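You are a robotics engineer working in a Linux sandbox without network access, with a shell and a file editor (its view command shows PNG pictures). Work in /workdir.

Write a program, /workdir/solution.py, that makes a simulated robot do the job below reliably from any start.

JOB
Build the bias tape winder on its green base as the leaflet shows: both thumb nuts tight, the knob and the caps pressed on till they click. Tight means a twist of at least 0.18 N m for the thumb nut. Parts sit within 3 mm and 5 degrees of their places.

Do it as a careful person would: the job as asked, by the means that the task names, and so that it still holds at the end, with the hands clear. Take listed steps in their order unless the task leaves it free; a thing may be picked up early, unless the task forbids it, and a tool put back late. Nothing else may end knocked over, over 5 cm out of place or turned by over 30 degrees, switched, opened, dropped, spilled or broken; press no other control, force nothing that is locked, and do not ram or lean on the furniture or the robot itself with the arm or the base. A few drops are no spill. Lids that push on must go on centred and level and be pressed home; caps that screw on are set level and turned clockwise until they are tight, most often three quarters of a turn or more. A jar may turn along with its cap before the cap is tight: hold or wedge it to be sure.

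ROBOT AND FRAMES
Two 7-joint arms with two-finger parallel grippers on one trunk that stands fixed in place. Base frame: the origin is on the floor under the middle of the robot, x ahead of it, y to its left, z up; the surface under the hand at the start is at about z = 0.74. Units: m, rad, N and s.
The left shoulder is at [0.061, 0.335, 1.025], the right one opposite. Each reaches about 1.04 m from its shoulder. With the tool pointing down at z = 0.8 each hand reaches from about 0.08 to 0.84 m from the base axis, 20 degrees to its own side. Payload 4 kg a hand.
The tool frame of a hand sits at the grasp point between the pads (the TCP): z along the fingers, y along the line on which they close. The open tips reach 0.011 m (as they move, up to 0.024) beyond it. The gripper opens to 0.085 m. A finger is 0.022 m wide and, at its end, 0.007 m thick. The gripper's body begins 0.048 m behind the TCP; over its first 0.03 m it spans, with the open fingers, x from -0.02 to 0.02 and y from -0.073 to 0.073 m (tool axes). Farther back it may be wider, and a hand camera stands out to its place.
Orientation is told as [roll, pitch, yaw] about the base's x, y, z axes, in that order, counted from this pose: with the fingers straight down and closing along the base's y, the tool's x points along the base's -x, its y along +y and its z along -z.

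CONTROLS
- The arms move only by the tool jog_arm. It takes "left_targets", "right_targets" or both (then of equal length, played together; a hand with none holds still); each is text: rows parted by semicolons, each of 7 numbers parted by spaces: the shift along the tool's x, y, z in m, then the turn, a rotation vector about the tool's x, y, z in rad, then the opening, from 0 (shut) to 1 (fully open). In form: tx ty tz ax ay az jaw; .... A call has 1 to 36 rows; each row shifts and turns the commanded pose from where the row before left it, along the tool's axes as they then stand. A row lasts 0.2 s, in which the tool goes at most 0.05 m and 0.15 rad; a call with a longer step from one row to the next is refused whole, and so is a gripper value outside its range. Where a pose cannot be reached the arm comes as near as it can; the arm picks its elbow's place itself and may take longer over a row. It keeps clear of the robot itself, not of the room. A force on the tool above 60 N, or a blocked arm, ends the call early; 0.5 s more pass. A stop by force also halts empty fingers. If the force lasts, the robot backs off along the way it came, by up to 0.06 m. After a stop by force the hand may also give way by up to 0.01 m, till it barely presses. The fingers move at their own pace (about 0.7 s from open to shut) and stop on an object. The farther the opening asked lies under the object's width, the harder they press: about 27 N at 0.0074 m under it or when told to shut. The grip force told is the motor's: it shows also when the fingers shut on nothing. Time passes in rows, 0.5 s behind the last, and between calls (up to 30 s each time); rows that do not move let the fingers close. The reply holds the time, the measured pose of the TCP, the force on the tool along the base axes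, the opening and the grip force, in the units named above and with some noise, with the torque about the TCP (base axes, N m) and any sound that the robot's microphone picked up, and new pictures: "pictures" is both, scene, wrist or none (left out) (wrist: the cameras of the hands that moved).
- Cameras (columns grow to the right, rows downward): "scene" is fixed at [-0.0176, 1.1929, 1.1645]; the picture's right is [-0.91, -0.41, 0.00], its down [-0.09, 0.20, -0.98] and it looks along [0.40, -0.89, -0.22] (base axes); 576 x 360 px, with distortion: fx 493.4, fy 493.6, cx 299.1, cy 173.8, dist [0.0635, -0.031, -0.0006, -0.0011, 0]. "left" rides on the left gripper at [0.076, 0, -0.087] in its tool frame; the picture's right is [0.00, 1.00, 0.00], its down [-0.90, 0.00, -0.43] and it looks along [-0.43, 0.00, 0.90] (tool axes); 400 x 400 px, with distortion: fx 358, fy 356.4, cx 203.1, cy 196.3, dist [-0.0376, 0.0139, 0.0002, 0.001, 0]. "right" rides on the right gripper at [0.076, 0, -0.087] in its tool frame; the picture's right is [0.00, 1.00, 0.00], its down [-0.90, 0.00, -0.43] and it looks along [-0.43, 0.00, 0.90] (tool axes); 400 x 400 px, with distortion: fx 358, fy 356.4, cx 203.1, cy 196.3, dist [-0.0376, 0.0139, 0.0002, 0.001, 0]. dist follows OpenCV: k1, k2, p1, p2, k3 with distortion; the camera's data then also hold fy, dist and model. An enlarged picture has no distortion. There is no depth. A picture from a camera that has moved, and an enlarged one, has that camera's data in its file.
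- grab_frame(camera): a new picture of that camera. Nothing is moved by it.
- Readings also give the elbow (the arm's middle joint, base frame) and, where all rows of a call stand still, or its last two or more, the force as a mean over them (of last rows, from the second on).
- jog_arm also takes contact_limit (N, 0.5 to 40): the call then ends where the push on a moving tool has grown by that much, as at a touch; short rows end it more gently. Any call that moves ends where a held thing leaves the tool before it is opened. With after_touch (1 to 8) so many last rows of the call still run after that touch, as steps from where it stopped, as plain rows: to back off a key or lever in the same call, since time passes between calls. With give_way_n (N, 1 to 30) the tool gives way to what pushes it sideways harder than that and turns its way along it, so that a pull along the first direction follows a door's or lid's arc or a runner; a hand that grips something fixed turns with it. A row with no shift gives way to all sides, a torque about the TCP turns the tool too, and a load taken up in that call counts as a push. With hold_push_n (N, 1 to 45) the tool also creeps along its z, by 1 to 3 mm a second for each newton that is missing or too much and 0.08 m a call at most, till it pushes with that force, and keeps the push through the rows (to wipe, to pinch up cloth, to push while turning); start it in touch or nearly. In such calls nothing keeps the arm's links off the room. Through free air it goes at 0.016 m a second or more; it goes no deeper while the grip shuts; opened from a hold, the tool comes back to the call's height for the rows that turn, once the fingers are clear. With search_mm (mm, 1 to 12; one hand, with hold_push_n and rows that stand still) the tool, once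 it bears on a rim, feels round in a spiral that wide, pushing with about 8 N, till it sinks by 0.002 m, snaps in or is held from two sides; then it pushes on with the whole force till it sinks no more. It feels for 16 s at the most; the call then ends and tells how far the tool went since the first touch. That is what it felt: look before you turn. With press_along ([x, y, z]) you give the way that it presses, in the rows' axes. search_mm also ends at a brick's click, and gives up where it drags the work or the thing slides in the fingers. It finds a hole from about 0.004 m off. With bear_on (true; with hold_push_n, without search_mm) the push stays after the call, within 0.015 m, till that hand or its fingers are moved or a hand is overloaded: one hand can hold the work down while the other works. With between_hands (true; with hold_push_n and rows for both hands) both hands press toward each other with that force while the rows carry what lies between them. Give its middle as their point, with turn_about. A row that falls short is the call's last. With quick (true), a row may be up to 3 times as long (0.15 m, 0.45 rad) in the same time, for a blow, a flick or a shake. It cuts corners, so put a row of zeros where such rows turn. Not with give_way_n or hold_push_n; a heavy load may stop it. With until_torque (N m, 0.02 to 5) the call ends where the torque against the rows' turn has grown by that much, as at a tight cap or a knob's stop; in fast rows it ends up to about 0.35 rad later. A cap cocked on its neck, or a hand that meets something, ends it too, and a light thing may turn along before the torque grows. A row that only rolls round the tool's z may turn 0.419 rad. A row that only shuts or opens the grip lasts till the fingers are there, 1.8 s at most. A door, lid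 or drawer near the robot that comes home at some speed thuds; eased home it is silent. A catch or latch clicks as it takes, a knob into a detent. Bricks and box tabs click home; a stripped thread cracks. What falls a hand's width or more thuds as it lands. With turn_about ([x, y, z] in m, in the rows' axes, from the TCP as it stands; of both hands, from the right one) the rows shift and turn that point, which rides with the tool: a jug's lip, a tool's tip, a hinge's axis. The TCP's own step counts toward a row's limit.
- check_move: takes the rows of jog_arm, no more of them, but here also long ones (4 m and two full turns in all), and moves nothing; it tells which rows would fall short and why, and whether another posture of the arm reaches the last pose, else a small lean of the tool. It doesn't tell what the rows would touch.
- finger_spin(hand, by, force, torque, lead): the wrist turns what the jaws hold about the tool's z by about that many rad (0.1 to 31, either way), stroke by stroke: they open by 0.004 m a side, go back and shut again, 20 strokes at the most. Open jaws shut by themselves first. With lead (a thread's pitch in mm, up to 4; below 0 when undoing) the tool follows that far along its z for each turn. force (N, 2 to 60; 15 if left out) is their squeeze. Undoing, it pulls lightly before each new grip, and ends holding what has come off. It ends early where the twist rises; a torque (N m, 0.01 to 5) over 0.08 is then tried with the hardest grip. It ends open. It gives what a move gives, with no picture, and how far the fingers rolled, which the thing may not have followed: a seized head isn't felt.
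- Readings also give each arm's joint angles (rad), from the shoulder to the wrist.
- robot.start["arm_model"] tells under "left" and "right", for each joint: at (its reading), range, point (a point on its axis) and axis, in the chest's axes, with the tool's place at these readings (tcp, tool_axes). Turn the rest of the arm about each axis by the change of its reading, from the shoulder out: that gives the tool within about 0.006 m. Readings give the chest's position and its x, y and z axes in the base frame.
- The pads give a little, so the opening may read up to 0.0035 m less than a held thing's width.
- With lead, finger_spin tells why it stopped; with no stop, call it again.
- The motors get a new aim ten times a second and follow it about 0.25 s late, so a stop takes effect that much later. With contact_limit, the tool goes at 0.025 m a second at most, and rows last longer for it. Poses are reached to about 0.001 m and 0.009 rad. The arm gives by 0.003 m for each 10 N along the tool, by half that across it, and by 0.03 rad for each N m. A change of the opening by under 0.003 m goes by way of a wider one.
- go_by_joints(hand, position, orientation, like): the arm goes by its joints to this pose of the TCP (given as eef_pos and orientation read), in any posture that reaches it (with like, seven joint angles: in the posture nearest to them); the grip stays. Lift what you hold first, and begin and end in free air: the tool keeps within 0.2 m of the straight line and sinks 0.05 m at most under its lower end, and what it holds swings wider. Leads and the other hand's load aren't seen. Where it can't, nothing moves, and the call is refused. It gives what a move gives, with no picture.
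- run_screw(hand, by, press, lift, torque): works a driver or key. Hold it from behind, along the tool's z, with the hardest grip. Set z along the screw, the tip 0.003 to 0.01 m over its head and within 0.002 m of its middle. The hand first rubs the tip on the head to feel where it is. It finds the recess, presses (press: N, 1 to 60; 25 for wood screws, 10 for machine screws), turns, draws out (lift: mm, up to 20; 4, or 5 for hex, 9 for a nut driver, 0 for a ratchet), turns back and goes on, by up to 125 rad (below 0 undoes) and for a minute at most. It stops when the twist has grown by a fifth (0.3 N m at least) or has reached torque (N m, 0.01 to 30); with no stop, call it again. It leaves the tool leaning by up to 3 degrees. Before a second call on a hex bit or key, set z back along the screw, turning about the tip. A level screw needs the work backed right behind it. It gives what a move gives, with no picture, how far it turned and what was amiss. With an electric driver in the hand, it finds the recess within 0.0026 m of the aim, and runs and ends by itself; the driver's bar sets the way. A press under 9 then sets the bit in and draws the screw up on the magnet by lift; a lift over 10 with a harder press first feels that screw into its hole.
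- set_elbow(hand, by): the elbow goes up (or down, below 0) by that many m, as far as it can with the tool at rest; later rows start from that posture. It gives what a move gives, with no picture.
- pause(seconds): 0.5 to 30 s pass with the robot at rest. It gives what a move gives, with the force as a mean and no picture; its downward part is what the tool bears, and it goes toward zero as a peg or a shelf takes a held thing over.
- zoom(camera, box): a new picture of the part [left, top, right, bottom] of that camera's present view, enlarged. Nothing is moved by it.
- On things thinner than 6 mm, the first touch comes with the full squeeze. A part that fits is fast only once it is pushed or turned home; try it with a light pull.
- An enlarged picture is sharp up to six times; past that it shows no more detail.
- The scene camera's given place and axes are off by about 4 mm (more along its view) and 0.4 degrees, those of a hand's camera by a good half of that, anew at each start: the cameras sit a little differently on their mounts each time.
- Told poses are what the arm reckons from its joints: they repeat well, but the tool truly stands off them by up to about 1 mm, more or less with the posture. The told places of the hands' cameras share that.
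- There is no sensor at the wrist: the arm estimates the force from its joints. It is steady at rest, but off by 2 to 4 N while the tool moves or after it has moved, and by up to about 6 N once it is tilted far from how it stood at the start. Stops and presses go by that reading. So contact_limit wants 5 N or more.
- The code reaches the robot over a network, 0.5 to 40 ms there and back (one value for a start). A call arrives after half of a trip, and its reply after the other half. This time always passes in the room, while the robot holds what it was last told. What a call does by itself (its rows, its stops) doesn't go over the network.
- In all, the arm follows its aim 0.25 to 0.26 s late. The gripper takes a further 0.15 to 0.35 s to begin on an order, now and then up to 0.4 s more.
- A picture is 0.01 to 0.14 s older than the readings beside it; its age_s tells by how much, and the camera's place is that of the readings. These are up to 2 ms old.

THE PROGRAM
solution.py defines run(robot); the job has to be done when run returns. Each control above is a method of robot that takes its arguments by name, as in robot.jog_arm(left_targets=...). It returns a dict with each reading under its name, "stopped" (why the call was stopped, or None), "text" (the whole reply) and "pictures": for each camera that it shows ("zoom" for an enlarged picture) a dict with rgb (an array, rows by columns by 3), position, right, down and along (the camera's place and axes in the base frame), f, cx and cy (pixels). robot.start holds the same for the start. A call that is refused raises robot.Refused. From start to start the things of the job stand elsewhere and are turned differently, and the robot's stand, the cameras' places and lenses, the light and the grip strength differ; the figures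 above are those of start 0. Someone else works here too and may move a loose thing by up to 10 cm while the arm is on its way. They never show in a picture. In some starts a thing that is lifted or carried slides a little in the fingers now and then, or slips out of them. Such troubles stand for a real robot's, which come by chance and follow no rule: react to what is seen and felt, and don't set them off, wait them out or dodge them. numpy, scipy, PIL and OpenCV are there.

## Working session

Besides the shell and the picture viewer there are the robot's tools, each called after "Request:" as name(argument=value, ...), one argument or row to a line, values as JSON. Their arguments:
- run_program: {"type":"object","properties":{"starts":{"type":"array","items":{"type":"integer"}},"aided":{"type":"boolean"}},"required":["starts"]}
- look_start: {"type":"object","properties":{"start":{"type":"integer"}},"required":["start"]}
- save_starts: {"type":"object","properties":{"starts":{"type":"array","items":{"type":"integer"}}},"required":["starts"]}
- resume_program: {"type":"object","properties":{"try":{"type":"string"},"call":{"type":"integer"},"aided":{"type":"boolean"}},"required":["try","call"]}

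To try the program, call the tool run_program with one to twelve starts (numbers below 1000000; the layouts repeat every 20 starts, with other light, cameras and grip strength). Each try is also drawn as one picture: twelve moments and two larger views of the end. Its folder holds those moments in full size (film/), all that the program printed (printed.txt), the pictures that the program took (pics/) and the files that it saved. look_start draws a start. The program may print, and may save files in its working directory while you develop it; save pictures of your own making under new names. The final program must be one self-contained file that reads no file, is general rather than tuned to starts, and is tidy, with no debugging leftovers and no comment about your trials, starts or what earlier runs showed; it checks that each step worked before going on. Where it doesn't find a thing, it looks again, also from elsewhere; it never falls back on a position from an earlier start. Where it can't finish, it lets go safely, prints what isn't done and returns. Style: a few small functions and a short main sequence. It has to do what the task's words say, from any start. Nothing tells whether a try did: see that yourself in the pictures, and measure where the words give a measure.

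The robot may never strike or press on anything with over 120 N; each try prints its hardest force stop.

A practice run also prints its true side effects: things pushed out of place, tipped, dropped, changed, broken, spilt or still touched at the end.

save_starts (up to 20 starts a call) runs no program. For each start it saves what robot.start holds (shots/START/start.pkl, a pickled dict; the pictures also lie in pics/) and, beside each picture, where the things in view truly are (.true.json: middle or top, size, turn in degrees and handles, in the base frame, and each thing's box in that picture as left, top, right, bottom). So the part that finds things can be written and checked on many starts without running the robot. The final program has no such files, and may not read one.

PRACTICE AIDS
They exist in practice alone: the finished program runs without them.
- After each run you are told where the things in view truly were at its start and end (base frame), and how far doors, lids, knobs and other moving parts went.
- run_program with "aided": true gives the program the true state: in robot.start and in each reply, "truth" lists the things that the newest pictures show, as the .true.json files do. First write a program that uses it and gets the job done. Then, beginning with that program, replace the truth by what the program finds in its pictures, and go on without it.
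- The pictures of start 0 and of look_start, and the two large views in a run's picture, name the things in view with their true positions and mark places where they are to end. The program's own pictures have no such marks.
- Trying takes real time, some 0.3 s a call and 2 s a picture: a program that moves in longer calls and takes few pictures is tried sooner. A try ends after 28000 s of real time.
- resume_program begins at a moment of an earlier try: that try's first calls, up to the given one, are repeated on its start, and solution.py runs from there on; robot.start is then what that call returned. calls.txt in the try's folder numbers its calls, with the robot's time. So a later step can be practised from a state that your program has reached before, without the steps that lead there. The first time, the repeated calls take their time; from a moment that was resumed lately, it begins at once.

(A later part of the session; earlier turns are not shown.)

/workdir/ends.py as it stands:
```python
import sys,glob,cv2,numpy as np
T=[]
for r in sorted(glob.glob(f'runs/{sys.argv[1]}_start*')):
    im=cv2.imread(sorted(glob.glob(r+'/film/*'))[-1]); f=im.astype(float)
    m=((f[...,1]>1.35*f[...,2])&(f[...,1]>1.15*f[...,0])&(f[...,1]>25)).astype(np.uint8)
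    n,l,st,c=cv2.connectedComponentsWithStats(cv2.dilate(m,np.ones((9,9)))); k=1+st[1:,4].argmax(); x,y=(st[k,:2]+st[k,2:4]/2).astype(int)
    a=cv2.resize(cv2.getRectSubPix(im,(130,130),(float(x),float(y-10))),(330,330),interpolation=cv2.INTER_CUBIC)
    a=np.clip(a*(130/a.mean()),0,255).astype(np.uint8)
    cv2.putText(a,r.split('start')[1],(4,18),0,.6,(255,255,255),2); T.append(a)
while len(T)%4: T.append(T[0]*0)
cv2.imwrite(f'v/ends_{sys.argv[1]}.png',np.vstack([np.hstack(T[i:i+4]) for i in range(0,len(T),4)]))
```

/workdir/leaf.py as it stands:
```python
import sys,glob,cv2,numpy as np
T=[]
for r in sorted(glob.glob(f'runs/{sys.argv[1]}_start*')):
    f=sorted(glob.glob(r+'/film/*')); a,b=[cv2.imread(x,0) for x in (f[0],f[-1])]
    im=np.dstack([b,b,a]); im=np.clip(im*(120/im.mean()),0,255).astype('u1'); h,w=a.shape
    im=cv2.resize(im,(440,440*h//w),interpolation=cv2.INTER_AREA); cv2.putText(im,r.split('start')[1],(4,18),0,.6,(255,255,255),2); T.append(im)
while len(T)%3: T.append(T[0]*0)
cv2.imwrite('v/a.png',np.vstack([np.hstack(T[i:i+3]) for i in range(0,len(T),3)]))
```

View /workdir/v/ends_044.png

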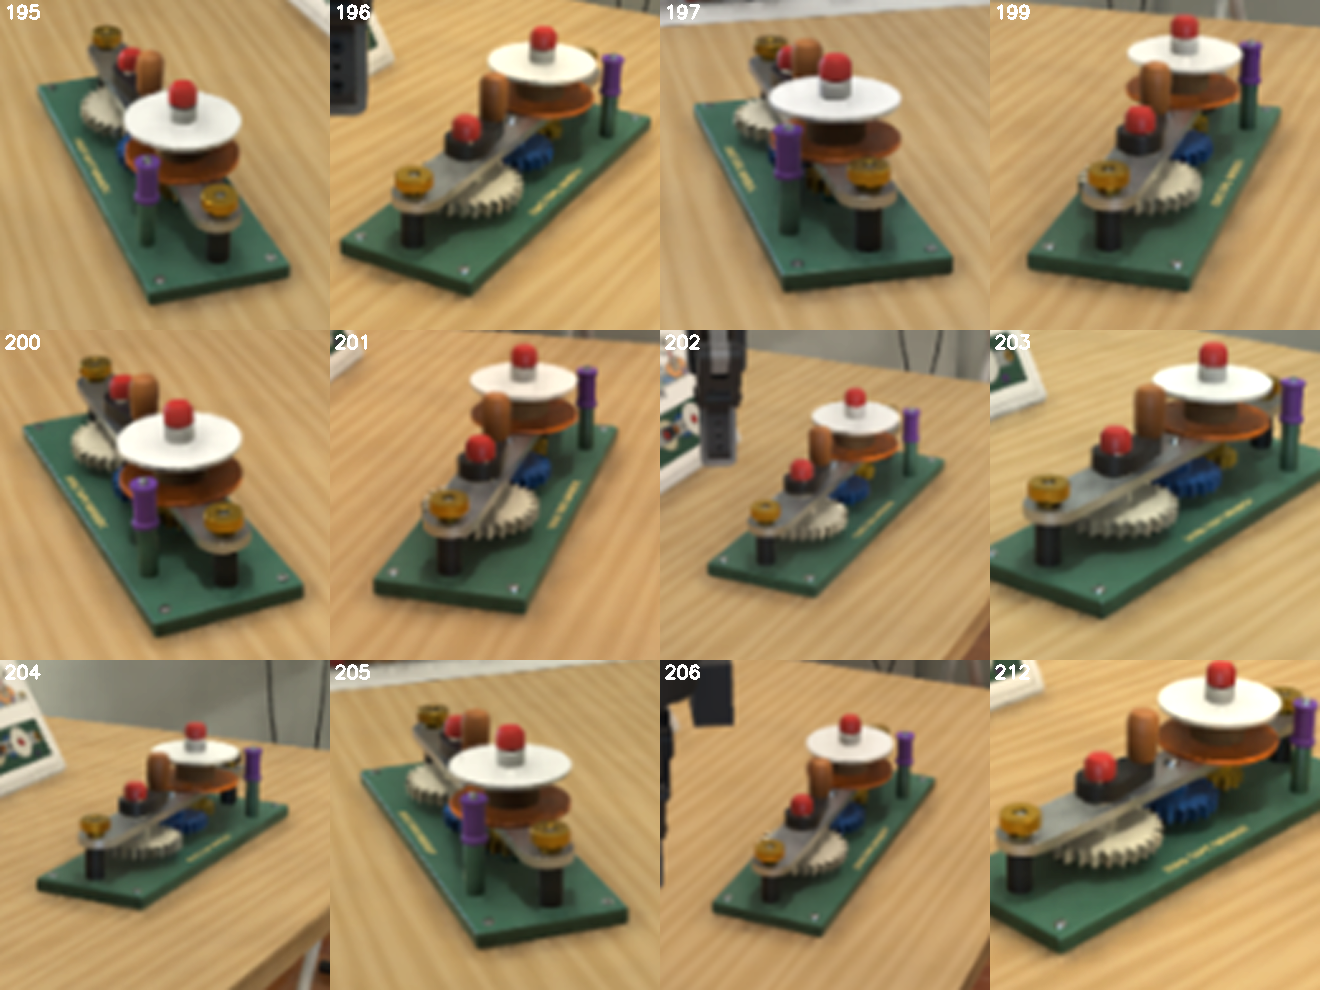

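View /workdir/v/a.png

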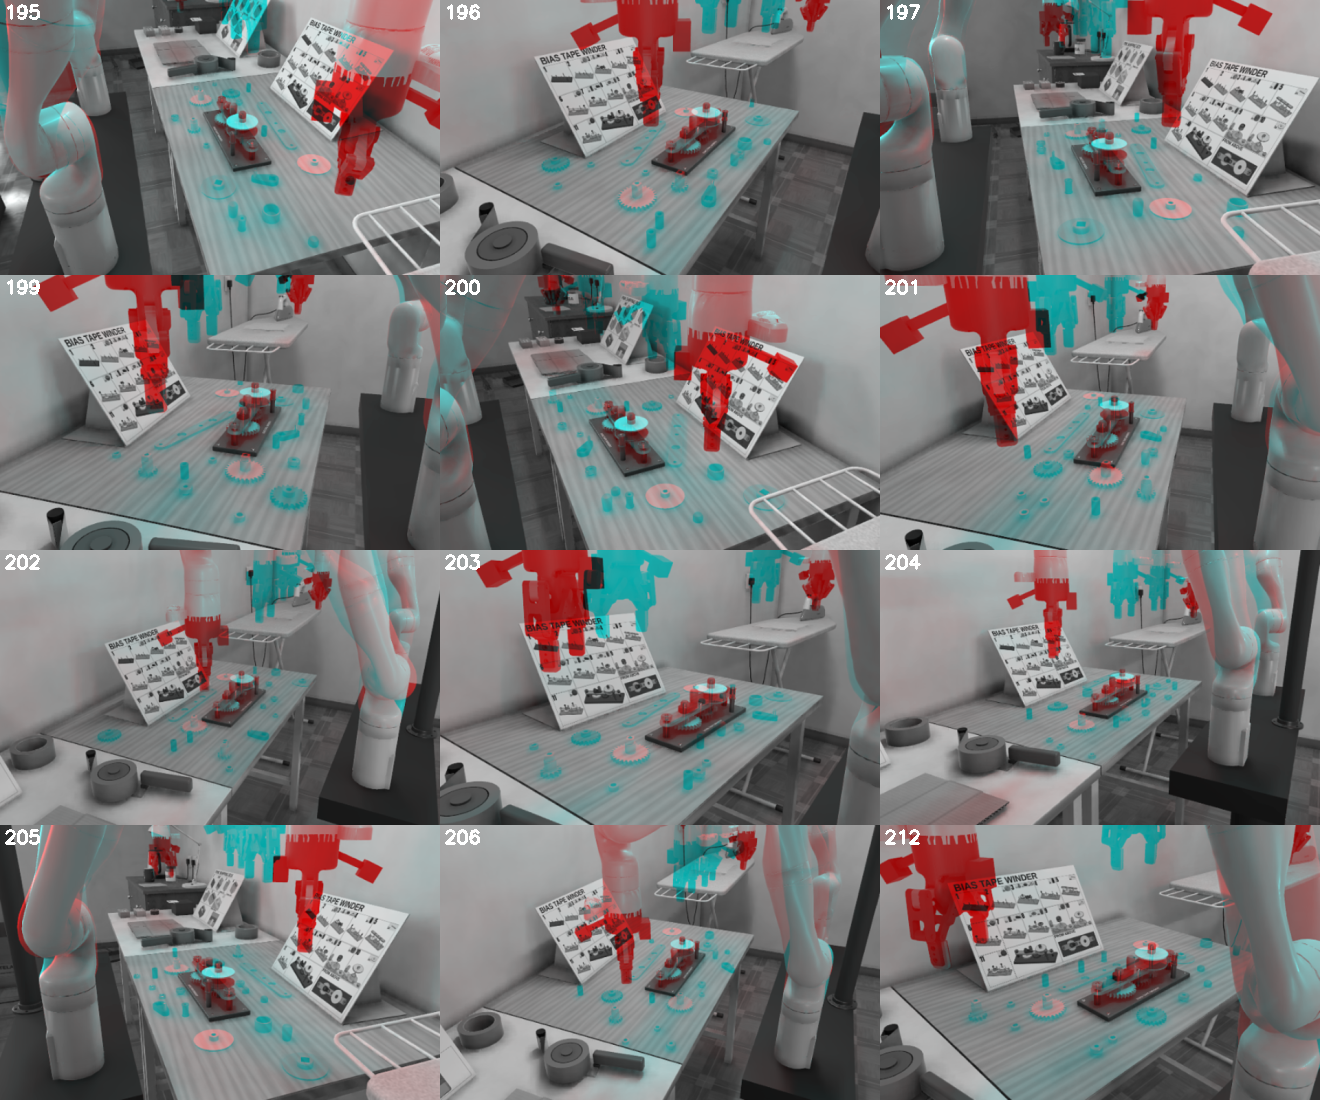

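Request:
run_program(
  starts=[207,208,209,210,211,213,214,218,221,222,225,237],
)

```text
start 207: the program ran to its end; ended at 1516 s after 600 calls; force stops 0; side effects: none; picture: runs/045_start207/film.png
truly, at the start (base frame, m): thrust collar middle [0.395, 0.438, 0.745], turned 162.0 degrees; thrust collar middle [0.314, 0.5, 0.745], turned -164.0 degrees; thrust collar middle [0.341, 0.291, 0.745], turned 29.0 degrees; large gear middle [0.441, 0.329, 0.762], turned 99.0 degrees; idler gear middle [0.649, 0.424, 0.751], turned -106.0 degrees; small gear middle [0.542, 0.382, 0.762], turned -180.0 degrees; bridge pillar middle [0.574, 0.291, 0.756], turned -149.0 degrees; bridge pillar middle [0.563, 0.106, 0.756], turned 168.0 degrees; bridge plate middle [0.662, 0.061, 0.744], turned 83.0 degrees; crank arm middle [0.355, 0.035, 0.756], turned -3.0 degrees; lower reel flange middle [0.377, -0.26, 0.748], turned -25.0 degrees; reel core middle [0.501, -0.155, 0.752], turned 103.0 degrees; upper reel flange middle [0.626, -0.175, 0.748], turned -159.0 degrees; guide roller middle [0.522, -0.312, 0.756], turned -35.0 degrees; thumb nut middle [0.351, 0.356, 0.748], turned 145.0 degrees; thumb nut middle [0.56, -0.007, 0.748], turned 76.0 degrees
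truly, at the end (base frame, m): thrust collar middle [0.467, 0.183, 0.759], turned 133.0 degrees; large gear middle [0.467, 0.183, 0.787], turned 89.0 degrees; idler gear middle [0.467, 0.107, 0.775], turned -137.0 degrees; small gear middle [0.467, 0.055, 0.786], turned 172.0 degrees; bridge pillar middle [0.467, 0.258, 0.77], turned -165.0 degrees; bridge plate middle [0.467, 0.116, 0.791], turned -90.0 degrees; crank arm middle [0.467, 0.164, 0.813], turned -91.0 degrees; lower reel flange middle [0.467, 0.055, 0.805], turned -8.0 degrees; reel core middle [0.467, 0.055, 0.813], turned 118.0 degrees; upper reel flange middle [0.467, 0.055, 0.834], turned -128.0 degrees; guide roller middle [0.423, 0.008, 0.81], turned -19.0 degrees; thumb nut middle [0.467, 0.258, 0.803], turned 67.0 degrees; crank knob middle [0.466, 0.138, 0.827], turned -25.0 degrees; axle cap middle [0.467, 0.183, 0.819], turned -151.0 degrees; axle cap middle [0.467, 0.055, 0.851], turned 99.0 degrees; red tape gun middle [0.491, 0.681, 0.769], turned 10.0 degrees
the fingers missed the idler gear; looking for it
a part has slipped out of the left hand; looking for it
a part has slipped out of the left hand; looking for it
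the winder is built

start 208: the program ran to its end; ended at 1061 s after 459 calls; force stops 0; side effects: none; picture: runs/045_start208/film.png
truly, at the start (base frame, m): thrust collar middle [0.74, 0.428, 0.745], turned 149.0 degrees; thrust collar middle [0.489, 0.366, 0.745], turned 44.0 degrees; thrust collar middle [0.728, 0.089, 0.745], turned -4.0 degrees; large gear middle [0.483, 0.282, 0.762], turned 85.0 degrees; idler gear middle [0.833, 0.305, 0.751], turned 47.0 degrees; small gear middle [0.579, 0.31, 0.762], turned -53.0 degrees; bridge pillar middle [0.537, 0.443, 0.756], turned 178.0 degrees; bridge pillar middle [0.679, 0.267, 0.756], turned -50.0 degrees; bridge plate middle [0.667, 0.002, 0.744], turned -94.0 degrees; crank arm middle [0.432, -0.051, 0.756], turned -149.0 degrees; lower reel flange middle [0.493, -0.362, 0.748], turned 13.0 degrees; reel core middle [0.815, -0.355, 0.752], turned -63.0 degrees; upper reel flange middle [0.76, -0.164, 0.748], turned 92.0 degrees; guide roller middle [0.69, -0.251, 0.756], turned 39.0 degrees; thumb nut middle [0.648, 0.388, 0.748], turned 160.0 degrees; thumb nut middle [0.432, 0.12, 0.748], turned 63.0 degrees
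truly, at the end (base frame, m): thrust collar middle [0.567, 0.083, 0.759], turned 16.0 degrees; thrust collar middle [0.567, -0.045, 0.759], turned -19.0 degrees; large gear middle [0.567, 0.083, 0.787], turned 91.0 degrees; idler gear middle [0.567, 0.007, 0.775], turned -9.0 degrees; small gear middle [0.567, -0.045, 0.786], turned -89.0 degrees; bridge pillar middle [0.567, -0.127, 0.77], turned 164.0 degrees; bridge pillar middle [0.567, 0.158, 0.77], turned -65.0 degrees; bridge plate middle [0.567, 0.016, 0.791], turned -90.0 degrees; crank arm middle [0.568, 0.064, 0.813], turned -89.0 degrees; lower reel flange middle [0.567, -0.045, 0.805], turned 91.0 degrees; reel core middle [0.567, -0.045, 0.813], turned -17.0 degrees; upper reel flange middle [0.567, -0.045, 0.834], turned 113.0 degrees; guide roller middle [0.523, -0.092, 0.81], turned 74.0 degrees; thumb nut middle [0.567, 0.158, 0.803], turned 103.0 degrees; thumb nut middle [0.567, -0.127, 0.803], turned 8.0 degrees; crank knob middle [0.568, 0.038, 0.827], turned -170.0 degrees
the thrust collar does not show in its place; looking for it
a part has slipped out of the right hand; looking for it
the winder is built

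start 209: the program ran to its end; ended at 1000 s after 420 calls; force stops 0; side effects: none; picture: runs/045_start209/film.png
truly, at the start (base frame, m): thrust collar middle [0.713, 0.406, 0.745], turned 82.0 degrees; thrust collar middle [0.561, 0.369, 0.745], turned 136.0 degrees; thrust collar middle [0.467, 0.39, 0.745], turned 155.0 degrees; large gear middle [0.441, 0.278, 0.762], turned -77.0 degrees; idler gear middle [0.58, 0.275, 0.751], turned 54.0 degrees; small gear middle [0.395, 0.402, 0.762], turned 138.0 degrees; bridge pillar middle [0.312, 0.101, 0.756], turned 3.0 degrees; bridge pillar middle [0.467, 0.438, 0.756], turned 16.0 degrees; bridge plate middle [0.653, 0.013, 0.744], turned -99.0 degrees; crank arm middle [0.371, 0.011, 0.756], turned 115.0 degrees; lower reel flange middle [0.488, -0.227, 0.748], turned -102.0 degrees; reel core middle [0.468, -0.347, 0.752], turned -14.0 degrees; upper reel flange middle [0.672, -0.361, 0.748], turned 33.0 degrees; guide roller middle [0.702, -0.247, 0.756], turned -63.0 degrees; thumb nut middle [0.337, 0.291, 0.748], turned -28.0 degrees; thumb nut middle [0.359, 0.124, 0.748], turned -92.0 degrees
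truly, at the end (base frame, m): thrust collar middle [0.467, 0.083, 0.759], turned 105.0 degrees; thrust collar middle [0.467, -0.045, 0.759], turned 123.0 degrees; large gear middle [0.467, 0.083, 0.787], turned -90.0 degrees; idler gear middle [0.467, 0.007, 0.775], turned 24.0 degrees; small gear middle [0.467, -0.045, 0.786], turned 92.0 degrees; bridge pillar middle [0.467, -0.127, 0.77], turned 33.0 degrees; bridge pillar middle [0.467, 0.158, 0.77], turned -5.0 degrees; bridge plate middle [0.467, 0.016, 0.791], turned -90.0 degrees; crank arm middle [0.466, 0.064, 0.813], turned -90.0 degrees; lower reel flange middle [0.467, -0.045, 0.805], turned -88.0 degrees; reel core middle [0.467, -0.044, 0.813], turned 17.0 degrees; upper reel flange middle [0.467, -0.045, 0.834], turned 75.0 degrees; guide roller middle [0.423, -0.092, 0.81], turned -35.0 degrees; thumb nut middle [0.467, -0.127, 0.803], turned -57.0 degrees; thumb nut middle [0.467, 0.158, 0.803], turned -121.0 degrees; crank knob middle [0.466, 0.038, 0.827], turned 74.0 degrees
the winder is built

start 210: the program ran to its end; ended at 1238 s after 507 calls; force stops 0; side effects: none; picture: runs/045_start210/film.png
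truly, at the start (base frame, m): thrust collar middle [0.346, 0.29, 0.745], turned 179.0 degrees; thrust collar middle [0.616, -0.119, 0.745], turned 60.0 degrees; thrust collar middle [0.385, 0.282, 0.745], turned 60.0 degrees; large gear middle [0.553, 0.163, 0.762], turned 141.0 degrees; idler gear middle [0.685, 0.168, 0.751], turned -55.0 degrees; small gear middle [0.442, 0.289, 0.762], turned -95.0 degrees; bridge pillar middle [0.346, 0.095, 0.756], turned -25.0 degrees; bridge pillar middle [0.506, 0.26, 0.756], turned -48.0 degrees; bridge plate middle [0.686, -0.077, 0.744], turned -90.0 degrees; crank arm middle [0.41, -0.084, 0.756], turned -11.0 degrees; lower reel flange middle [0.43, -0.383, 0.748], turned 86.0 degrees; reel core middle [0.41, -0.513, 0.752], turned 71.0 degrees; upper reel flange middle [0.573, -0.388, 0.748], turned -122.0 degrees; guide roller middle [0.557, -0.282, 0.756], turned 159.0 degrees; thumb nut middle [0.425, -0.142, 0.748], turned -2.0 degrees; thumb nut middle [0.406, 0.102, 0.748], turned -67.0 degrees
truly, at the end (base frame, m): thrust collar middle [0.517, -0.145, 0.759], turned 134.0 degrees; thrust collar middle [0.517, -0.017, 0.759], turned 73.0 degrees; thrust collar middle [0.517, -0.093, 0.759], turned 32.0 degrees; large gear middle [0.517, -0.017, 0.786], turned 91.0 degrees; idler gear middle [0.517, -0.093, 0.775], turned -73.0 degrees; small gear middle [0.517, -0.145, 0.786], turned -91.0 degrees; bridge pillar middle [0.517, -0.227, 0.77], turned -81.0 degrees; bridge pillar middle [0.517, 0.058, 0.77], turned -77.0 degrees; bridge plate middle [0.517, -0.084, 0.791], turned -90.0 degrees; crank arm middle [0.518, -0.036, 0.813], turned -89.0 degrees; lower reel flange middle [0.517, -0.145, 0.805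], turned 90.0 degrees; reel core middle [0.517, -0.145, 0.813], turned 114.0 degrees; upper reel flange middle [0.517, -0.145, 0.834], turned -92.0 degrees; guide roller middle [0.473, -0.192, 0.81], turned -127.0 degrees; thumb nut middle [0.517, -0.227, 0.803], turned -59.0 degrees; thumb nut middle [0.517, 0.058, 0.803], turned -120.0 degrees
a part has slipped out of the left hand; looking for it
the small gear is not where it was; looking for it
the winder is built

start 211: the program ran to its end; ended at 1000 s after 428 calls; force stops 0; side effects: none; picture: runs/045_start211/film.png
truly, at the start (base frame, m): thrust collar middle [0.4, 0.266, 0.745], turned -16.0 degrees; thrust collar middle [0.45, 0.477, 0.745], turned 161.0 degrees; thrust collar middle [0.655, 0.413, 0.745], turned -169.0 degrees; large gear middle [0.424, 0.365, 0.762], turned 159.0 degrees; idler gear middle [0.757, 0.376, 0.751], turned 92.0 degrees; small gear middle [0.61, 0.215, 0.762], turned 74.0 degrees; bridge pillar middle [0.337, 0.221, 0.756], turned 128.0 degrees; bridge pillar middle [0.642, 0.303, 0.756], turned -9.0 degrees; bridge plate middle [0.706, 0.077, 0.744], turned 102.0 degrees; crank arm middle [0.421, 0.125, 0.756], turned 87.0 degrees; lower reel flange middle [0.463, -0.155, 0.748], turned 42.0 degrees; reel core middle [0.46, -0.277, 0.752], turned 105.0 degrees; upper reel flange middle [0.617, -0.266, 0.748], turned 70.0 degrees; guide roller middle [0.683, -0.154, 0.756], turned -155.0 degrees; thumb nut middle [0.617, 0.116, 0.748], turned 176.0 degrees; thumb nut middle [0.592, -0.009, 0.748], turned -177.0 degrees
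truly, at the end (base frame, m): thrust collar middle [0.517, 0.005, 0.759], turned -37.0 degrees; thrust collar middle [0.517, 0.057, 0.759], turned 116.0 degrees; thrust collar middle [0.517, 0.133, 0.759], turned 165.0 degrees; large gear middle [0.517, 0.133, 0.787], turned 90.0 degrees; idler gear middle [0.517, 0.057, 0.775], turned 41.0 degrees; small gear middle [0.517, 0.005, 0.786], turned 89.0 degrees; bridge pillar middle [0.517, -0.077, 0.77], turned 99.0 degrees; bridge pillar middle [0.517, 0.208, 0.77], turned -22.0 degrees; bridge plate middle [0.517, 0.065, 0.791], turned -90.0 degrees; crank arm middle [0.518, 0.114, 0.813], turned -90.0 degrees; lower reel flange middle [0.517, 0.005, 0.805], turned 89.0 degrees; reel core middle [0.517, 0.005, 0.813], turned 135.0 degrees; upper reel flange middle [0.517, 0.005, 0.834], turned 100.0 degrees; guide roller middle [0.473, -0.042, 0.81], turned -137.0 degrees; thumb nut middle [0.517, 0.208, 0.803], turned 162.0 degrees; thumb nut middle [0.517, -0.077, 0.803], turned 158.0 degrees
the winder is built

start 213: the program ran to its end; ended at 1046 s after 436 calls; force stops 0; side effects: none; picture: runs/045_start213/film.png
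truly, at the start (base frame, m): thrust collar middle [0.725, 0.267, 0.745], turned -108.0 degrees; thrust collar middle [0.527, 0.221, 0.745], turned 51.0 degrees; thrust collar middle [0.388, 0.328, 0.745], turned -9.0 degrees; large gear middle [0.42, 0.206, 0.762], turned -105.0 degrees; idler gear middle [0.503, 0.314, 0.751], turned -90.0 degrees; small gear middle [0.418, 0.399, 0.762], turned 66.0 degrees; bridge pillar middle [0.657, 0.264, 0.756], turned -133.0 degrees; bridge pillar middle [0.643, 0.182, 0.756], turned 81.0 degrees; bridge plate middle [0.648, -0.026, 0.744], turned 75.0 degrees; crank arm middle [0.399, -0.048, 0.756], turned -179.0 degrees; lower reel flange middle [0.381, -0.35, 0.748], turned -103.0 degrees; reel core middle [0.51, -0.385, 0.752], turned 139.0 degrees; upper reel flange middle [0.646, -0.277, 0.748], turned -90.0 degrees; guide roller middle [0.573, -0.221, 0.756], turned -59.0 degrees; thumb nut middle [0.39, 0.033, 0.748], turned -96.0 degrees; thumb nut middle [0.378, -0.231, 0.748], turned -143.0 degrees
truly, at the end (base frame, m): thrust collar middle [0.517, 0.007, 0.759], turned -138.0 degrees; thrust collar middle [0.517, 0.083, 0.759], turned 31.0 degrees; thrust collar middle [0.517, -0.045, 0.759], turned -53.0 degrees; large gear middle [0.517, 0.083, 0.787], turned -90.0 degrees; idler gear middle [0.517, 0.007, 0.775], turned -125.0 degrees; small gear middle [0.517, -0.045, 0.786], turned 4.0 degrees; bridge pillar middle [0.517, 0.158, 0.77], turned -149.0 degrees; bridge pillar middle [0.517, -0.127, 0.77], turned 49.0 degrees; bridge plate middle [0.517, 0.016, 0.791], turned -90.0 degrees; crank arm middle [0.518, 0.064, 0.813], turned -89.0 degrees; lower reel flange middle [0.517, -0.045, 0.805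], turned -86.0 degrees; reel core middle [0.518, -0.045, 0.813], turned -175.0 degrees; upper reel flange middle [0.517, -0.045, 0.834], turned -62.0 degrees; guide roller middle [0.473, -0.092, 0.81], turned -44.0 degrees; thumb nut middle [0.517, 0.158, 0.803], turned -119.0 degrees; thumb nut middle [0.517, -0.127, 0.803], turned -152.0 degrees
the winder is built

start 214: the program ran to its end; ended at 1172 s after 473 calls; force stops 0; side effects: none; picture: runs/045_start214/film.png
truly, at the start (base frame, m): thrust collar middle [0.463, 0.232, 0.745], turned -38.0 degrees; thrust collar middle [0.456, -0.102, 0.745], turned 126.0 degrees; thrust collar middle [0.402, -0.072, 0.745], turned 95.0 degrees; large gear middle [0.585, 0.24, 0.762], turned -117.0 degrees; idler gear middle [0.724, 0.274, 0.751], turned -33.0 degrees; small gear middle [0.432, 0.365, 0.762], turned 103.0 degrees; bridge pillar middle [0.743, 0.113, 0.756], turned -41.0 degrees; bridge pillar middle [0.402, 0.036, 0.756], turned -105.0 degrees; bridge plate middle [0.687, -0.121, 0.744], turned -92.0 degrees; crank arm middle [0.446, 0.099, 0.756], turned -86.0 degrees; lower reel flange middle [0.481, -0.254, 0.748], turned -177.0 degrees; reel core middle [0.477, -0.419, 0.752], turned 18.0 degrees; upper reel flange middle [0.719, -0.388, 0.748], turned 25.0 degrees; guide roller middle [0.562, -0.257, 0.756], turned -69.0 degrees; thumb nut middle [0.728, 0.159, 0.748], turned 5.0 degrees; thumb nut middle [0.492, 0.372, 0.748], turned -112.0 degrees
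truly, at the end (base frame, m): thrust collar middle [0.567, -0.095, 0.759], turned -83.0 degrees; thrust collar middle [0.567, -0.043, 0.759], turned 128.0 degrees; thrust collar middle [0.567, 0.033, 0.759], turned 94.0 degrees; large gear middle [0.567, 0.033, 0.787], turned -179.0 degrees; idler gear middle [0.567, -0.043, 0.775], turned -57.0 degrees; small gear middle [0.567, -0.095, 0.786], turned 90.0 degrees; bridge pillar middle [0.567, -0.177, 0.77], turned -38.0 degrees; bridge pillar middle [0.567, 0.108, 0.77], turned -105.0 degrees; bridge plate middle [0.567, -0.035, 0.791], turned -90.0 degrees; crank arm middle [0.568, 0.014, 0.813], turned -88.0 degrees; lower reel flange middle [0.568, -0.096, 0.805], turned 180.0 degrees; reel core middle [0.568, -0.096, 0.813], turned 49.0 degrees; upper reel flange middle [0.567, -0.096, 0.834], turned 55.0 degrees; guide roller middle [0.523, -0.142, 0.81], turned -73.0 degrees; thumb nut middle [0.567, -0.177, 0.803], turned -53.0 degrees; thumb nut middle [0.567, 0.108, 0.803], turned -135.0 degrees
a part has slipped out of the right hand; looking for it
the winder is built

start 218: the program ran to its end; ended at 1120 s after 480 calls; force stops 0; side effects: none; picture: runs/045_start218/film.png
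truly, at the start (base frame, m): thrust collar middle [0.366, -0.072, 0.745], turned 162.0 degrees; thrust collar middle [0.475, 0.227, 0.745], turned -42.0 degrees; thrust collar middle [0.346, 0.194, 0.745], turned 74.0 degrees; large gear middle [0.511, 0.14, 0.762], turned 169.0 degrees; idler gear middle [0.698, 0.18, 0.751], turned 28.0 degrees; small gear middle [0.421, 0.248, 0.762], turned 77.0 degrees; bridge pillar middle [0.613, 0.175, 0.756], turned -45.0 degrees; bridge pillar middle [0.549, 0.308, 0.756], turned 168.0 degrees; bridge plate middle [0.636, -0.126, 0.744], turned -83.0 degrees; crank arm middle [0.332, -0.306, 0.756], turned 121.0 degrees; lower reel flange middle [0.394, -0.508, 0.748], turned 53.0 degrees; reel core middle [0.429, -0.298, 0.752], turned 167.0 degrees; upper reel flange middle [0.56, -0.407, 0.748], turned -35.0 degrees; guide roller middle [0.656, -0.513, 0.756], turned 49.0 degrees; thumb nut middle [0.413, 0.075, 0.748], turned 36.0 degrees; thumb nut middle [0.428, -0.075, 0.748], turned 161.0 degrees
truly, at the end (base frame, m): thrust collar middle [0.517, -0.093, 0.759], turned 162.0 degrees; thrust collar middle [0.517, -0.145, 0.759], turned -64.0 degrees; thrust collar middle [0.517, -0.017, 0.759], turned 93.0 degrees; large gear middle [0.517, -0.017, 0.786], turned -180.0 degrees; idler gear middle [0.517, -0.093, 0.775], turned 9.0 degrees; small gear middle [0.517, -0.145, 0.786], turned -1.0 degrees; bridge pillar middle [0.517, 0.058, 0.77], turned -63.0 degrees; bridge pillar middle [0.517, -0.227, 0.77], turned 64.0 degrees; bridge plate middle [0.516, -0.085, 0.791], turned -90.0 degrees; crank arm middle [0.518, -0.036, 0.813], turned -90.0 degrees; lower reel flange middle [0.517, -0.145, 0.805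], turned 89.0 degrees; reel core middle [0.518, -0.146, 0.813], turned -177.0 degrees; upper reel flange middle [0.517, -0.145, 0.834], turned -6.0 degrees; guide roller middle [0.473, -0.192, 0.81], turned -22.0 degrees; thumb nut middle [0.517, 0.058, 0.803], turned 43.0 degrees; thumb nut middle [0.517, -0.227, 0.803], turned 137.0 degrees
the fingers missed the thrust collar; looking for it
the fingers met something at the guide roller; looking for it
the winder is built

start 221: the program ran to its end; ended at 1104 s after 470 calls; force stops 0; side effects: none; picture: runs/045_start221/film.png
truly, at the start (base frame, m): thrust collar middle [0.571, 0.299, 0.745], turned 136.0 degrees; thrust collar middle [0.532, 0.356, 0.745], turned -104.0 degrees; thrust collar middle [0.511, 0.309, 0.745], turned -58.0 degrees; large gear middle [0.414, 0.181, 0.762], turned 73.0 degrees; idler gear middle [0.564, 0.182, 0.751], turned -3.0 degrees; small gear middle [0.311, 0.221, 0.762], turned 8.0 degrees; bridge pillar middle [0.398, 0.31, 0.756], turned -42.0 degrees; bridge pillar middle [0.647, 0.132, 0.756], turned 133.0 degrees; bridge plate middle [0.605, -0.059, 0.744], turned -90.0 degrees; crank arm middle [0.347, -0.076, 0.756], turned 157.0 degrees; lower reel flange middle [0.375, -0.28, 0.748], turned 24.0 degrees; reel core middle [0.535, -0.349, 0.752], turned -11.0 degrees; upper reel flange middle [0.643, -0.42, 0.748], turned 153.0 degrees; guide roller middle [0.584, -0.325, 0.756], turned -178.0 degrees; thumb nut middle [0.325, 0.03, 0.748], turned -131.0 degrees; thumb nut middle [0.543, 0.101, 0.748], turned -77.0 degrees
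truly, at the end (base frame, m): thrust collar middle [0.467, 0.033, 0.759], turned 107.0 degrees; thrust collar middle [0.467, -0.095, 0.759], turned -153.0 degrees; thrust collar middle [0.467, -0.043, 0.759], turned -89.0 degrees; large gear middle [0.467, 0.033, 0.787], turned 91.0 degrees; idler gear middle [0.467, -0.043, 0.775], turned -24.0 degrees; small gear middle [0.467, -0.095, 0.786], turned -1.0 degrees; bridge pillar middle [0.467, -0.177, 0.77], turned -86.0 degrees; bridge pillar middle [0.467, 0.108, 0.77], turned 134.0 degrees; bridge plate middle [0.467, -0.034, 0.791], turned -90.0 degrees; crank arm middle [0.468, 0.014, 0.813], turned -89.0 degrees; lower reel flange middle [0.467, -0.095, 0.805], turned 89.0 degrees; reel core middle [0.467, -0.095, 0.813], turned 24.0 degrees; upper reel flange middle [0.467, -0.095, 0.834], turned -164.0 degrees; guide roller middle [0.423, -0.142, 0.81], turned 166.0 degrees; thumb nut middle [0.467, 0.108, 0.803], turned -77.0 degrees; thumb nut middle [0.467, -0.177, 0.803], turned -96.0 degrees
the knob is not where it was; looking for it
the winder is built

start 222: the program ran to its end; ended at 1223 s after 512 calls; force stops 0; side effects: none; picture: runs/045_start222/film.png
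truly, at the start (base frame, m): thrust collar middle [0.4, 0.09, 0.745], turned 52.0 degrees; thrust collar middle [0.478, 0.33, 0.745], turned -95.0 degrees; thrust collar middle [0.406, 0.453, 0.745], turned -145.0 degrees; large gear middle [0.613, 0.286, 0.762], turned -160.0 degrees; idler gear middle [0.827, 0.445, 0.751], turned 113.0 degrees; small gear middle [0.449, 0.396, 0.762], turned 11.0 degrees; bridge pillar middle [0.598, 0.43, 0.756], turned 59.0 degrees; bridge pillar middle [0.581, 0.366, 0.756], turned 87.0 degrees; bridge plate middle [0.709, 0.121, 0.744], turned -91.0 degrees; crank arm middle [0.403, 0.249, 0.756], turned 1.0 degrees; lower reel flange middle [0.401, -0.273, 0.748], turned -121.0 degrees; reel core middle [0.539, -0.326, 0.752], turned -95.0 degrees; upper reel flange middle [0.727, -0.193, 0.748], turned -1.0 degrees; guide roller middle [0.632, -0.3, 0.756], turned 52.0 degrees; thumb nut middle [0.447, -0.037, 0.748], turned 83.0 degrees; thumb nut middle [0.521, -0.18, 0.748], turned -165.0 degrees
truly, at the end (base frame, m): thrust collar middle [0.567, 0.133, 0.759], turned 66.0 degrees; thrust collar middle [0.567, 0.057, 0.759], turned -92.0 degrees; thrust collar middle [0.567, 0.005, 0.759], turned 140.0 degrees; large gear middle [0.567, 0.133, 0.786], turned -179.0 degrees; idler gear middle [0.567, 0.057, 0.775], turned 40.0 degrees; small gear middle [0.567, 0.005, 0.786], turned 1.0 degrees; bridge pillar middle [0.567, -0.077, 0.77], turned 15.0 degrees; bridge pillar middle [0.567, 0.208, 0.77], turned 73.0 degrees; bridge plate middle [0.567, 0.065, 0.791], turned -90.0 degrees; crank arm middle [0.567, 0.113, 0.813], turned -89.0 degrees; lower reel flange middle [0.567, 0.005, 0.805], turned -89.0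 degrees; reel core middle [0.567, 0.005, 0.813], turned -60.0 degrees; upper reel flange middle [0.567, 0.005, 0.834], turned 11.0 degrees; guide roller middle [0.523, -0.042, 0.81], turned 79.0 degrees; thumb nut middle [0.567, 0.208, 0.803], turned 79.0 degrees; crank knob middle [0.568, 0.087, 0.828], turned -173.0 degrees
a part has slipped out of the left hand; looking for it
a part has slipped out of the right hand; looking for it
the winder is built

start 225: the program ran to its end; ended at 979 s after 429 calls; force stops 0; side effects: none; picture: runs/045_start225/film.png
truly, at the start (base frame, m): thrust collar middle [0.26, 0.012, 0.745], turned 104.0 degrees; thrust collar middle [0.231, 0.128, 0.745], turned 88.0 degrees; thrust collar middle [0.276, -0.064, 0.745], turned 85.0 degrees; large gear middle [0.367, 0.143, 0.762], turned -105.0 degrees; idler gear middle [0.51, 0.155, 0.751], turned -138.0 degrees; small gear middle [0.626, 0.22, 0.762], turned 161.0 degrees; bridge pillar middle [0.286, 0.104, 0.756], turned 86.0 degrees; bridge pillar middle [0.398, 0.303, 0.756], turned -156.0 degrees; bridge plate middle [0.608, -0.035, 0.744], turned -89.0 degrees; crank arm middle [0.259, -0.144, 0.756], turned -80.0 degrees; lower reel flange middle [0.476, -0.493, 0.748], turned 150.0 degrees; reel core middle [0.465, -0.327, 0.752], turned 162.0 degrees; upper reel flange middle [0.338, -0.336, 0.748], turned 180.0 degrees; guide roller middle [0.31, -0.192, 0.756], turned 25.0 degrees; thumb nut middle [0.332, -0.054, 0.748], turned -98.0 degrees; thumb nut middle [0.518, -0.062, 0.748], turned 151.0 degrees
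truly, at the end (base frame, m): thrust collar middle [0.417, -0.145, 0.759], turned 113.0 degrees; large gear middle [0.417, -0.017, 0.787], turned -89.0 degrees; idler gear middle [0.417, -0.093, 0.775], turned -171.0 degrees; small gear middle [0.417, -0.145, 0.786], turned 88.0 degrees; bridge pillar middle [0.417, 0.058, 0.77], turned 74.0 degrees; bridge pillar middle [0.417, -0.227, 0.77], turned 147.0 degrees; bridge plate middle [0.417, -0.085, 0.791], turned -90.0 degrees; crank arm middle [0.418, -0.036, 0.813], turned -89.0 degrees; lower reel flange middle [0.417, -0.145, 0.805], turned 178.0 degrees; reel core middle [0.418, -0.145, 0.813], turned -166.0 degrees; upper reel flange middle [0.417, -0.145, 0.834], turned 179.0 degrees; guide roller middle [0.373, -0.192, 0.81], turned 72.0 degrees; thumb nut middle [0.417, -0.227, 0.803], turned -128.0 degrees; thumb nut middle [0.417, 0.058, 0.803], turned -172.0 degrees; crank knob middle [0.418, -0.062, 0.827], turned -38.0 degrees; axle cap middle [0.417, -0.017, 0.819], turned -95.0 degrees
the winder is built

start 237: the program ran to its end; ended at 1020 s after 446 calls; force stops 0; side effects: none; picture: runs/045_start237/film.png
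truly, at the start (base frame, m): thrust collar middle [0.348, 0.288, 0.745], turned -135.0 degrees; thrust collar middle [0.536, 0.169, 0.745], turned 130.0 degrees; thrust collar middle [0.585, 0.221, 0.745], turned -154.0 degrees; large gear middle [0.45, 0.26, 0.762], turned -80.0 degrees; idler gear middle [0.682, 0.26, 0.751], turned -150.0 degrees; small gear middle [0.545, 0.296, 0.762], turned 10.0 degrees; bridge pillar middle [0.658, 0.08, 0.756], turned -89.0 degrees; bridge pillar middle [0.711, 0.391, 0.756], turned 68.0 degrees; bridge plate middle [0.585, -0.04, 0.744], turned -98.0 degrees; crank arm middle [0.345, 0.014, 0.756], turned 101.0 degrees; lower reel flange middle [0.347, -0.334, 0.748], turned -107.0 degrees; reel core middle [0.678, -0.342, 0.752], turned 71.0 degrees; upper reel flange middle [0.548, -0.297, 0.748], turned 0.0 degrees; guide roller middle [0.351, -0.163, 0.756], turned -27.0 degrees; thumb nut middle [0.315, 0.119, 0.748], turned 122.0 degrees; thumb nut middle [0.319, 0.184, 0.748], turned 91.0 degrees
truly, at the end (base frame, m): thrust collar middle [0.467, -0.095, 0.759], turned 136.0 degrees; thrust collar middle [0.467, 0.033, 0.759], turned 117.0 degrees; thrust collar middle [0.467, -0.043, 0.759], turned 175.0 degrees; large gear middle [0.467, 0.033, 0.787], turned -90.0 degrees; idler gear middle [0.467, -0.043, 0.775], turned 174.0 degrees; small gear middle [0.467, -0.095, 0.786], turned -5.0 degrees; bridge pillar middle [0.467, -0.177, 0.77], turned -93.0 degrees; bridge plate middle [0.467, -0.034, 0.791], turned -90.0 degrees; crank arm middle [0.467, 0.014, 0.813], turned -90.0 degrees; lower reel flange middle [0.467, -0.095, 0.805], turned -95.0 degrees; reel core middle [0.467, -0.094, 0.813],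 turned 116.0 degrees; upper reel flange middle [0.467, -0.095, 0.834], turned 29.0 degrees; guide roller middle [0.423, -0.142, 0.81], turned -12.0 degrees; thumb nut middle [0.467, 0.108, 0.803], turned 84.0 degrees; thumb nut middle [0.467, -0.177, 0.803], turned 22.0 degrees; crank knob middle [0.466, -0.012, 0.827], turned 125.0 degrees
the winder is built
```

```bash
cd /workdir; python ends.py 045; python leaf.py 045; cat runs/04[45]_*/printed.txt | sed 's/the fingers missed.*/missed/; s/.*slipped.*/slipped/; s/.*not where it was.*/not where/' | sort | uniq -c; cmp solution.py runs/045_start207/solution.py && echo same; grep -n "open(\|pickle\|truth\|imwrite" solution.py
```

```text
      4 missed
      5 not where
      9 slipped
      1 the fingers met something at the guide roller; looking for it
      1 the thrust collar does not show in its place; looking for it
     24 the winder is built
same
```

View /workdir/v/ends_045.png

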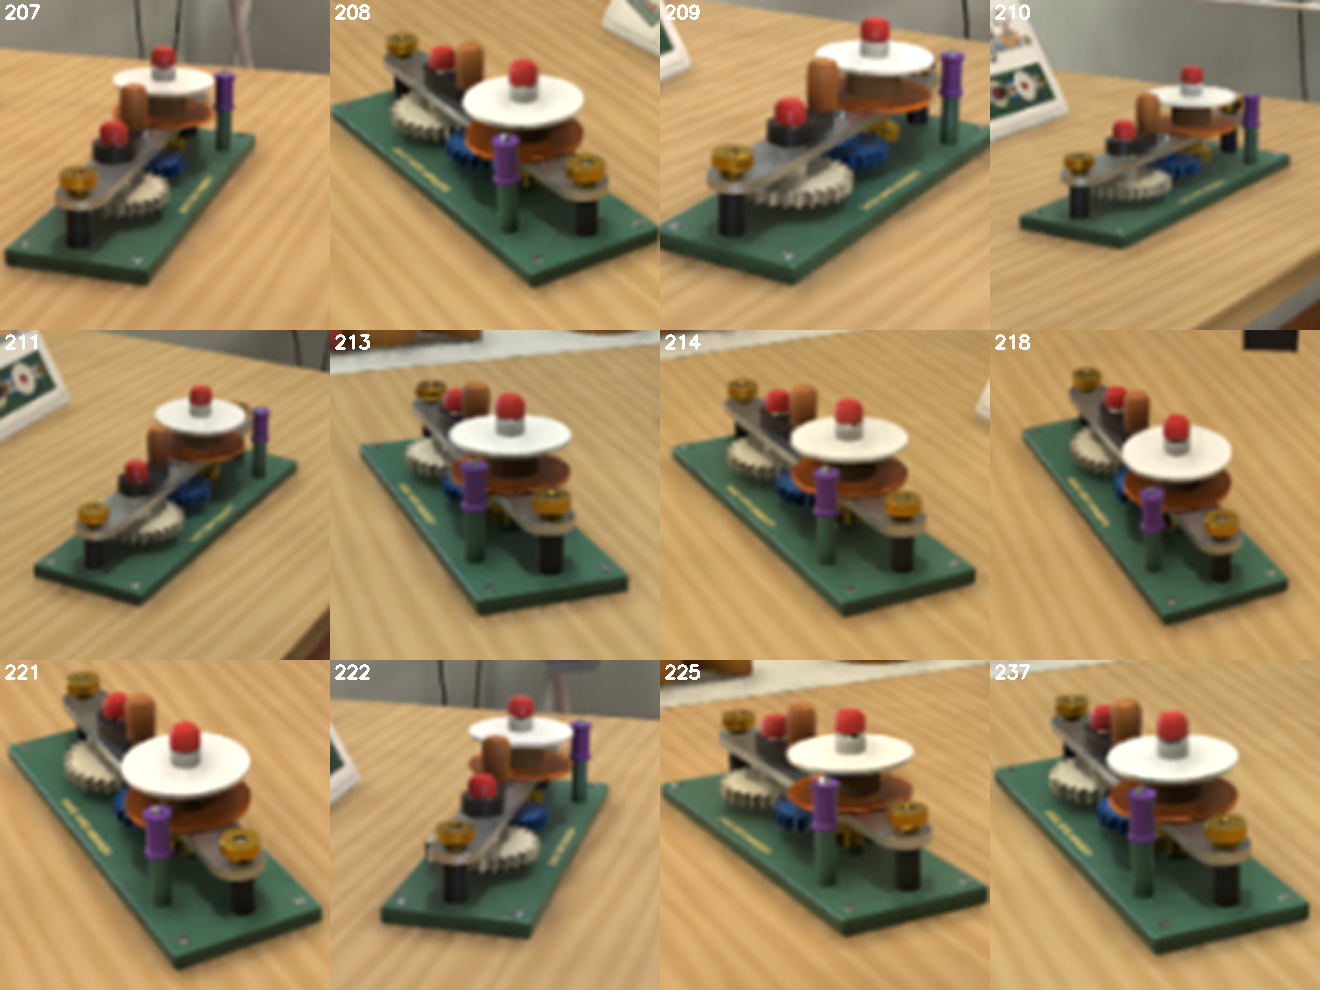

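View /workdir/v/a.png

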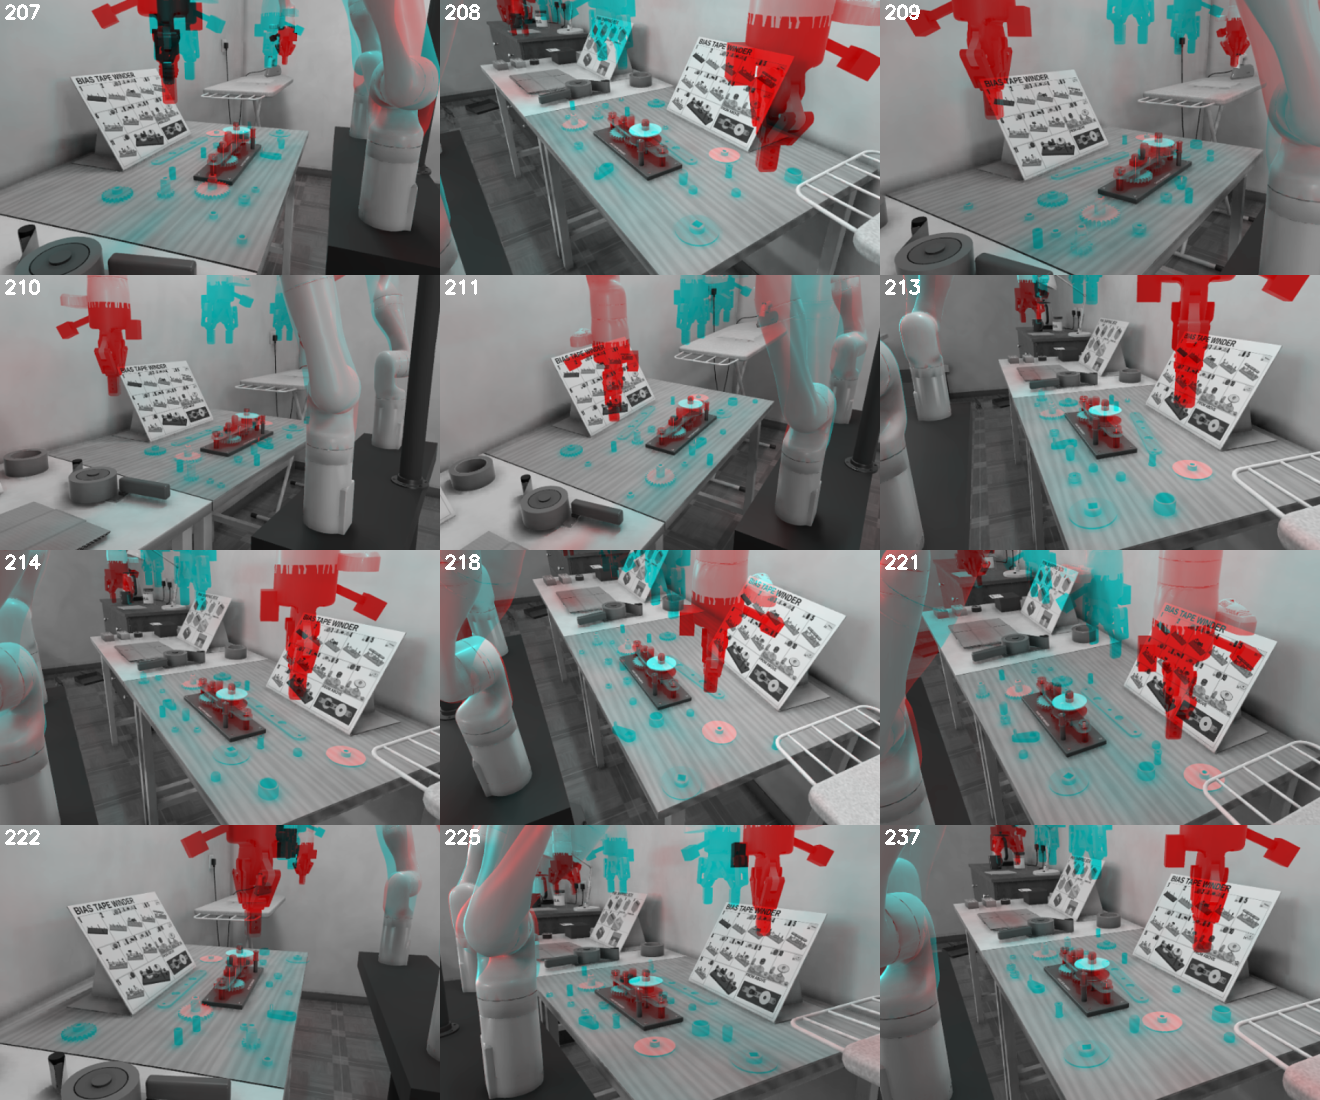

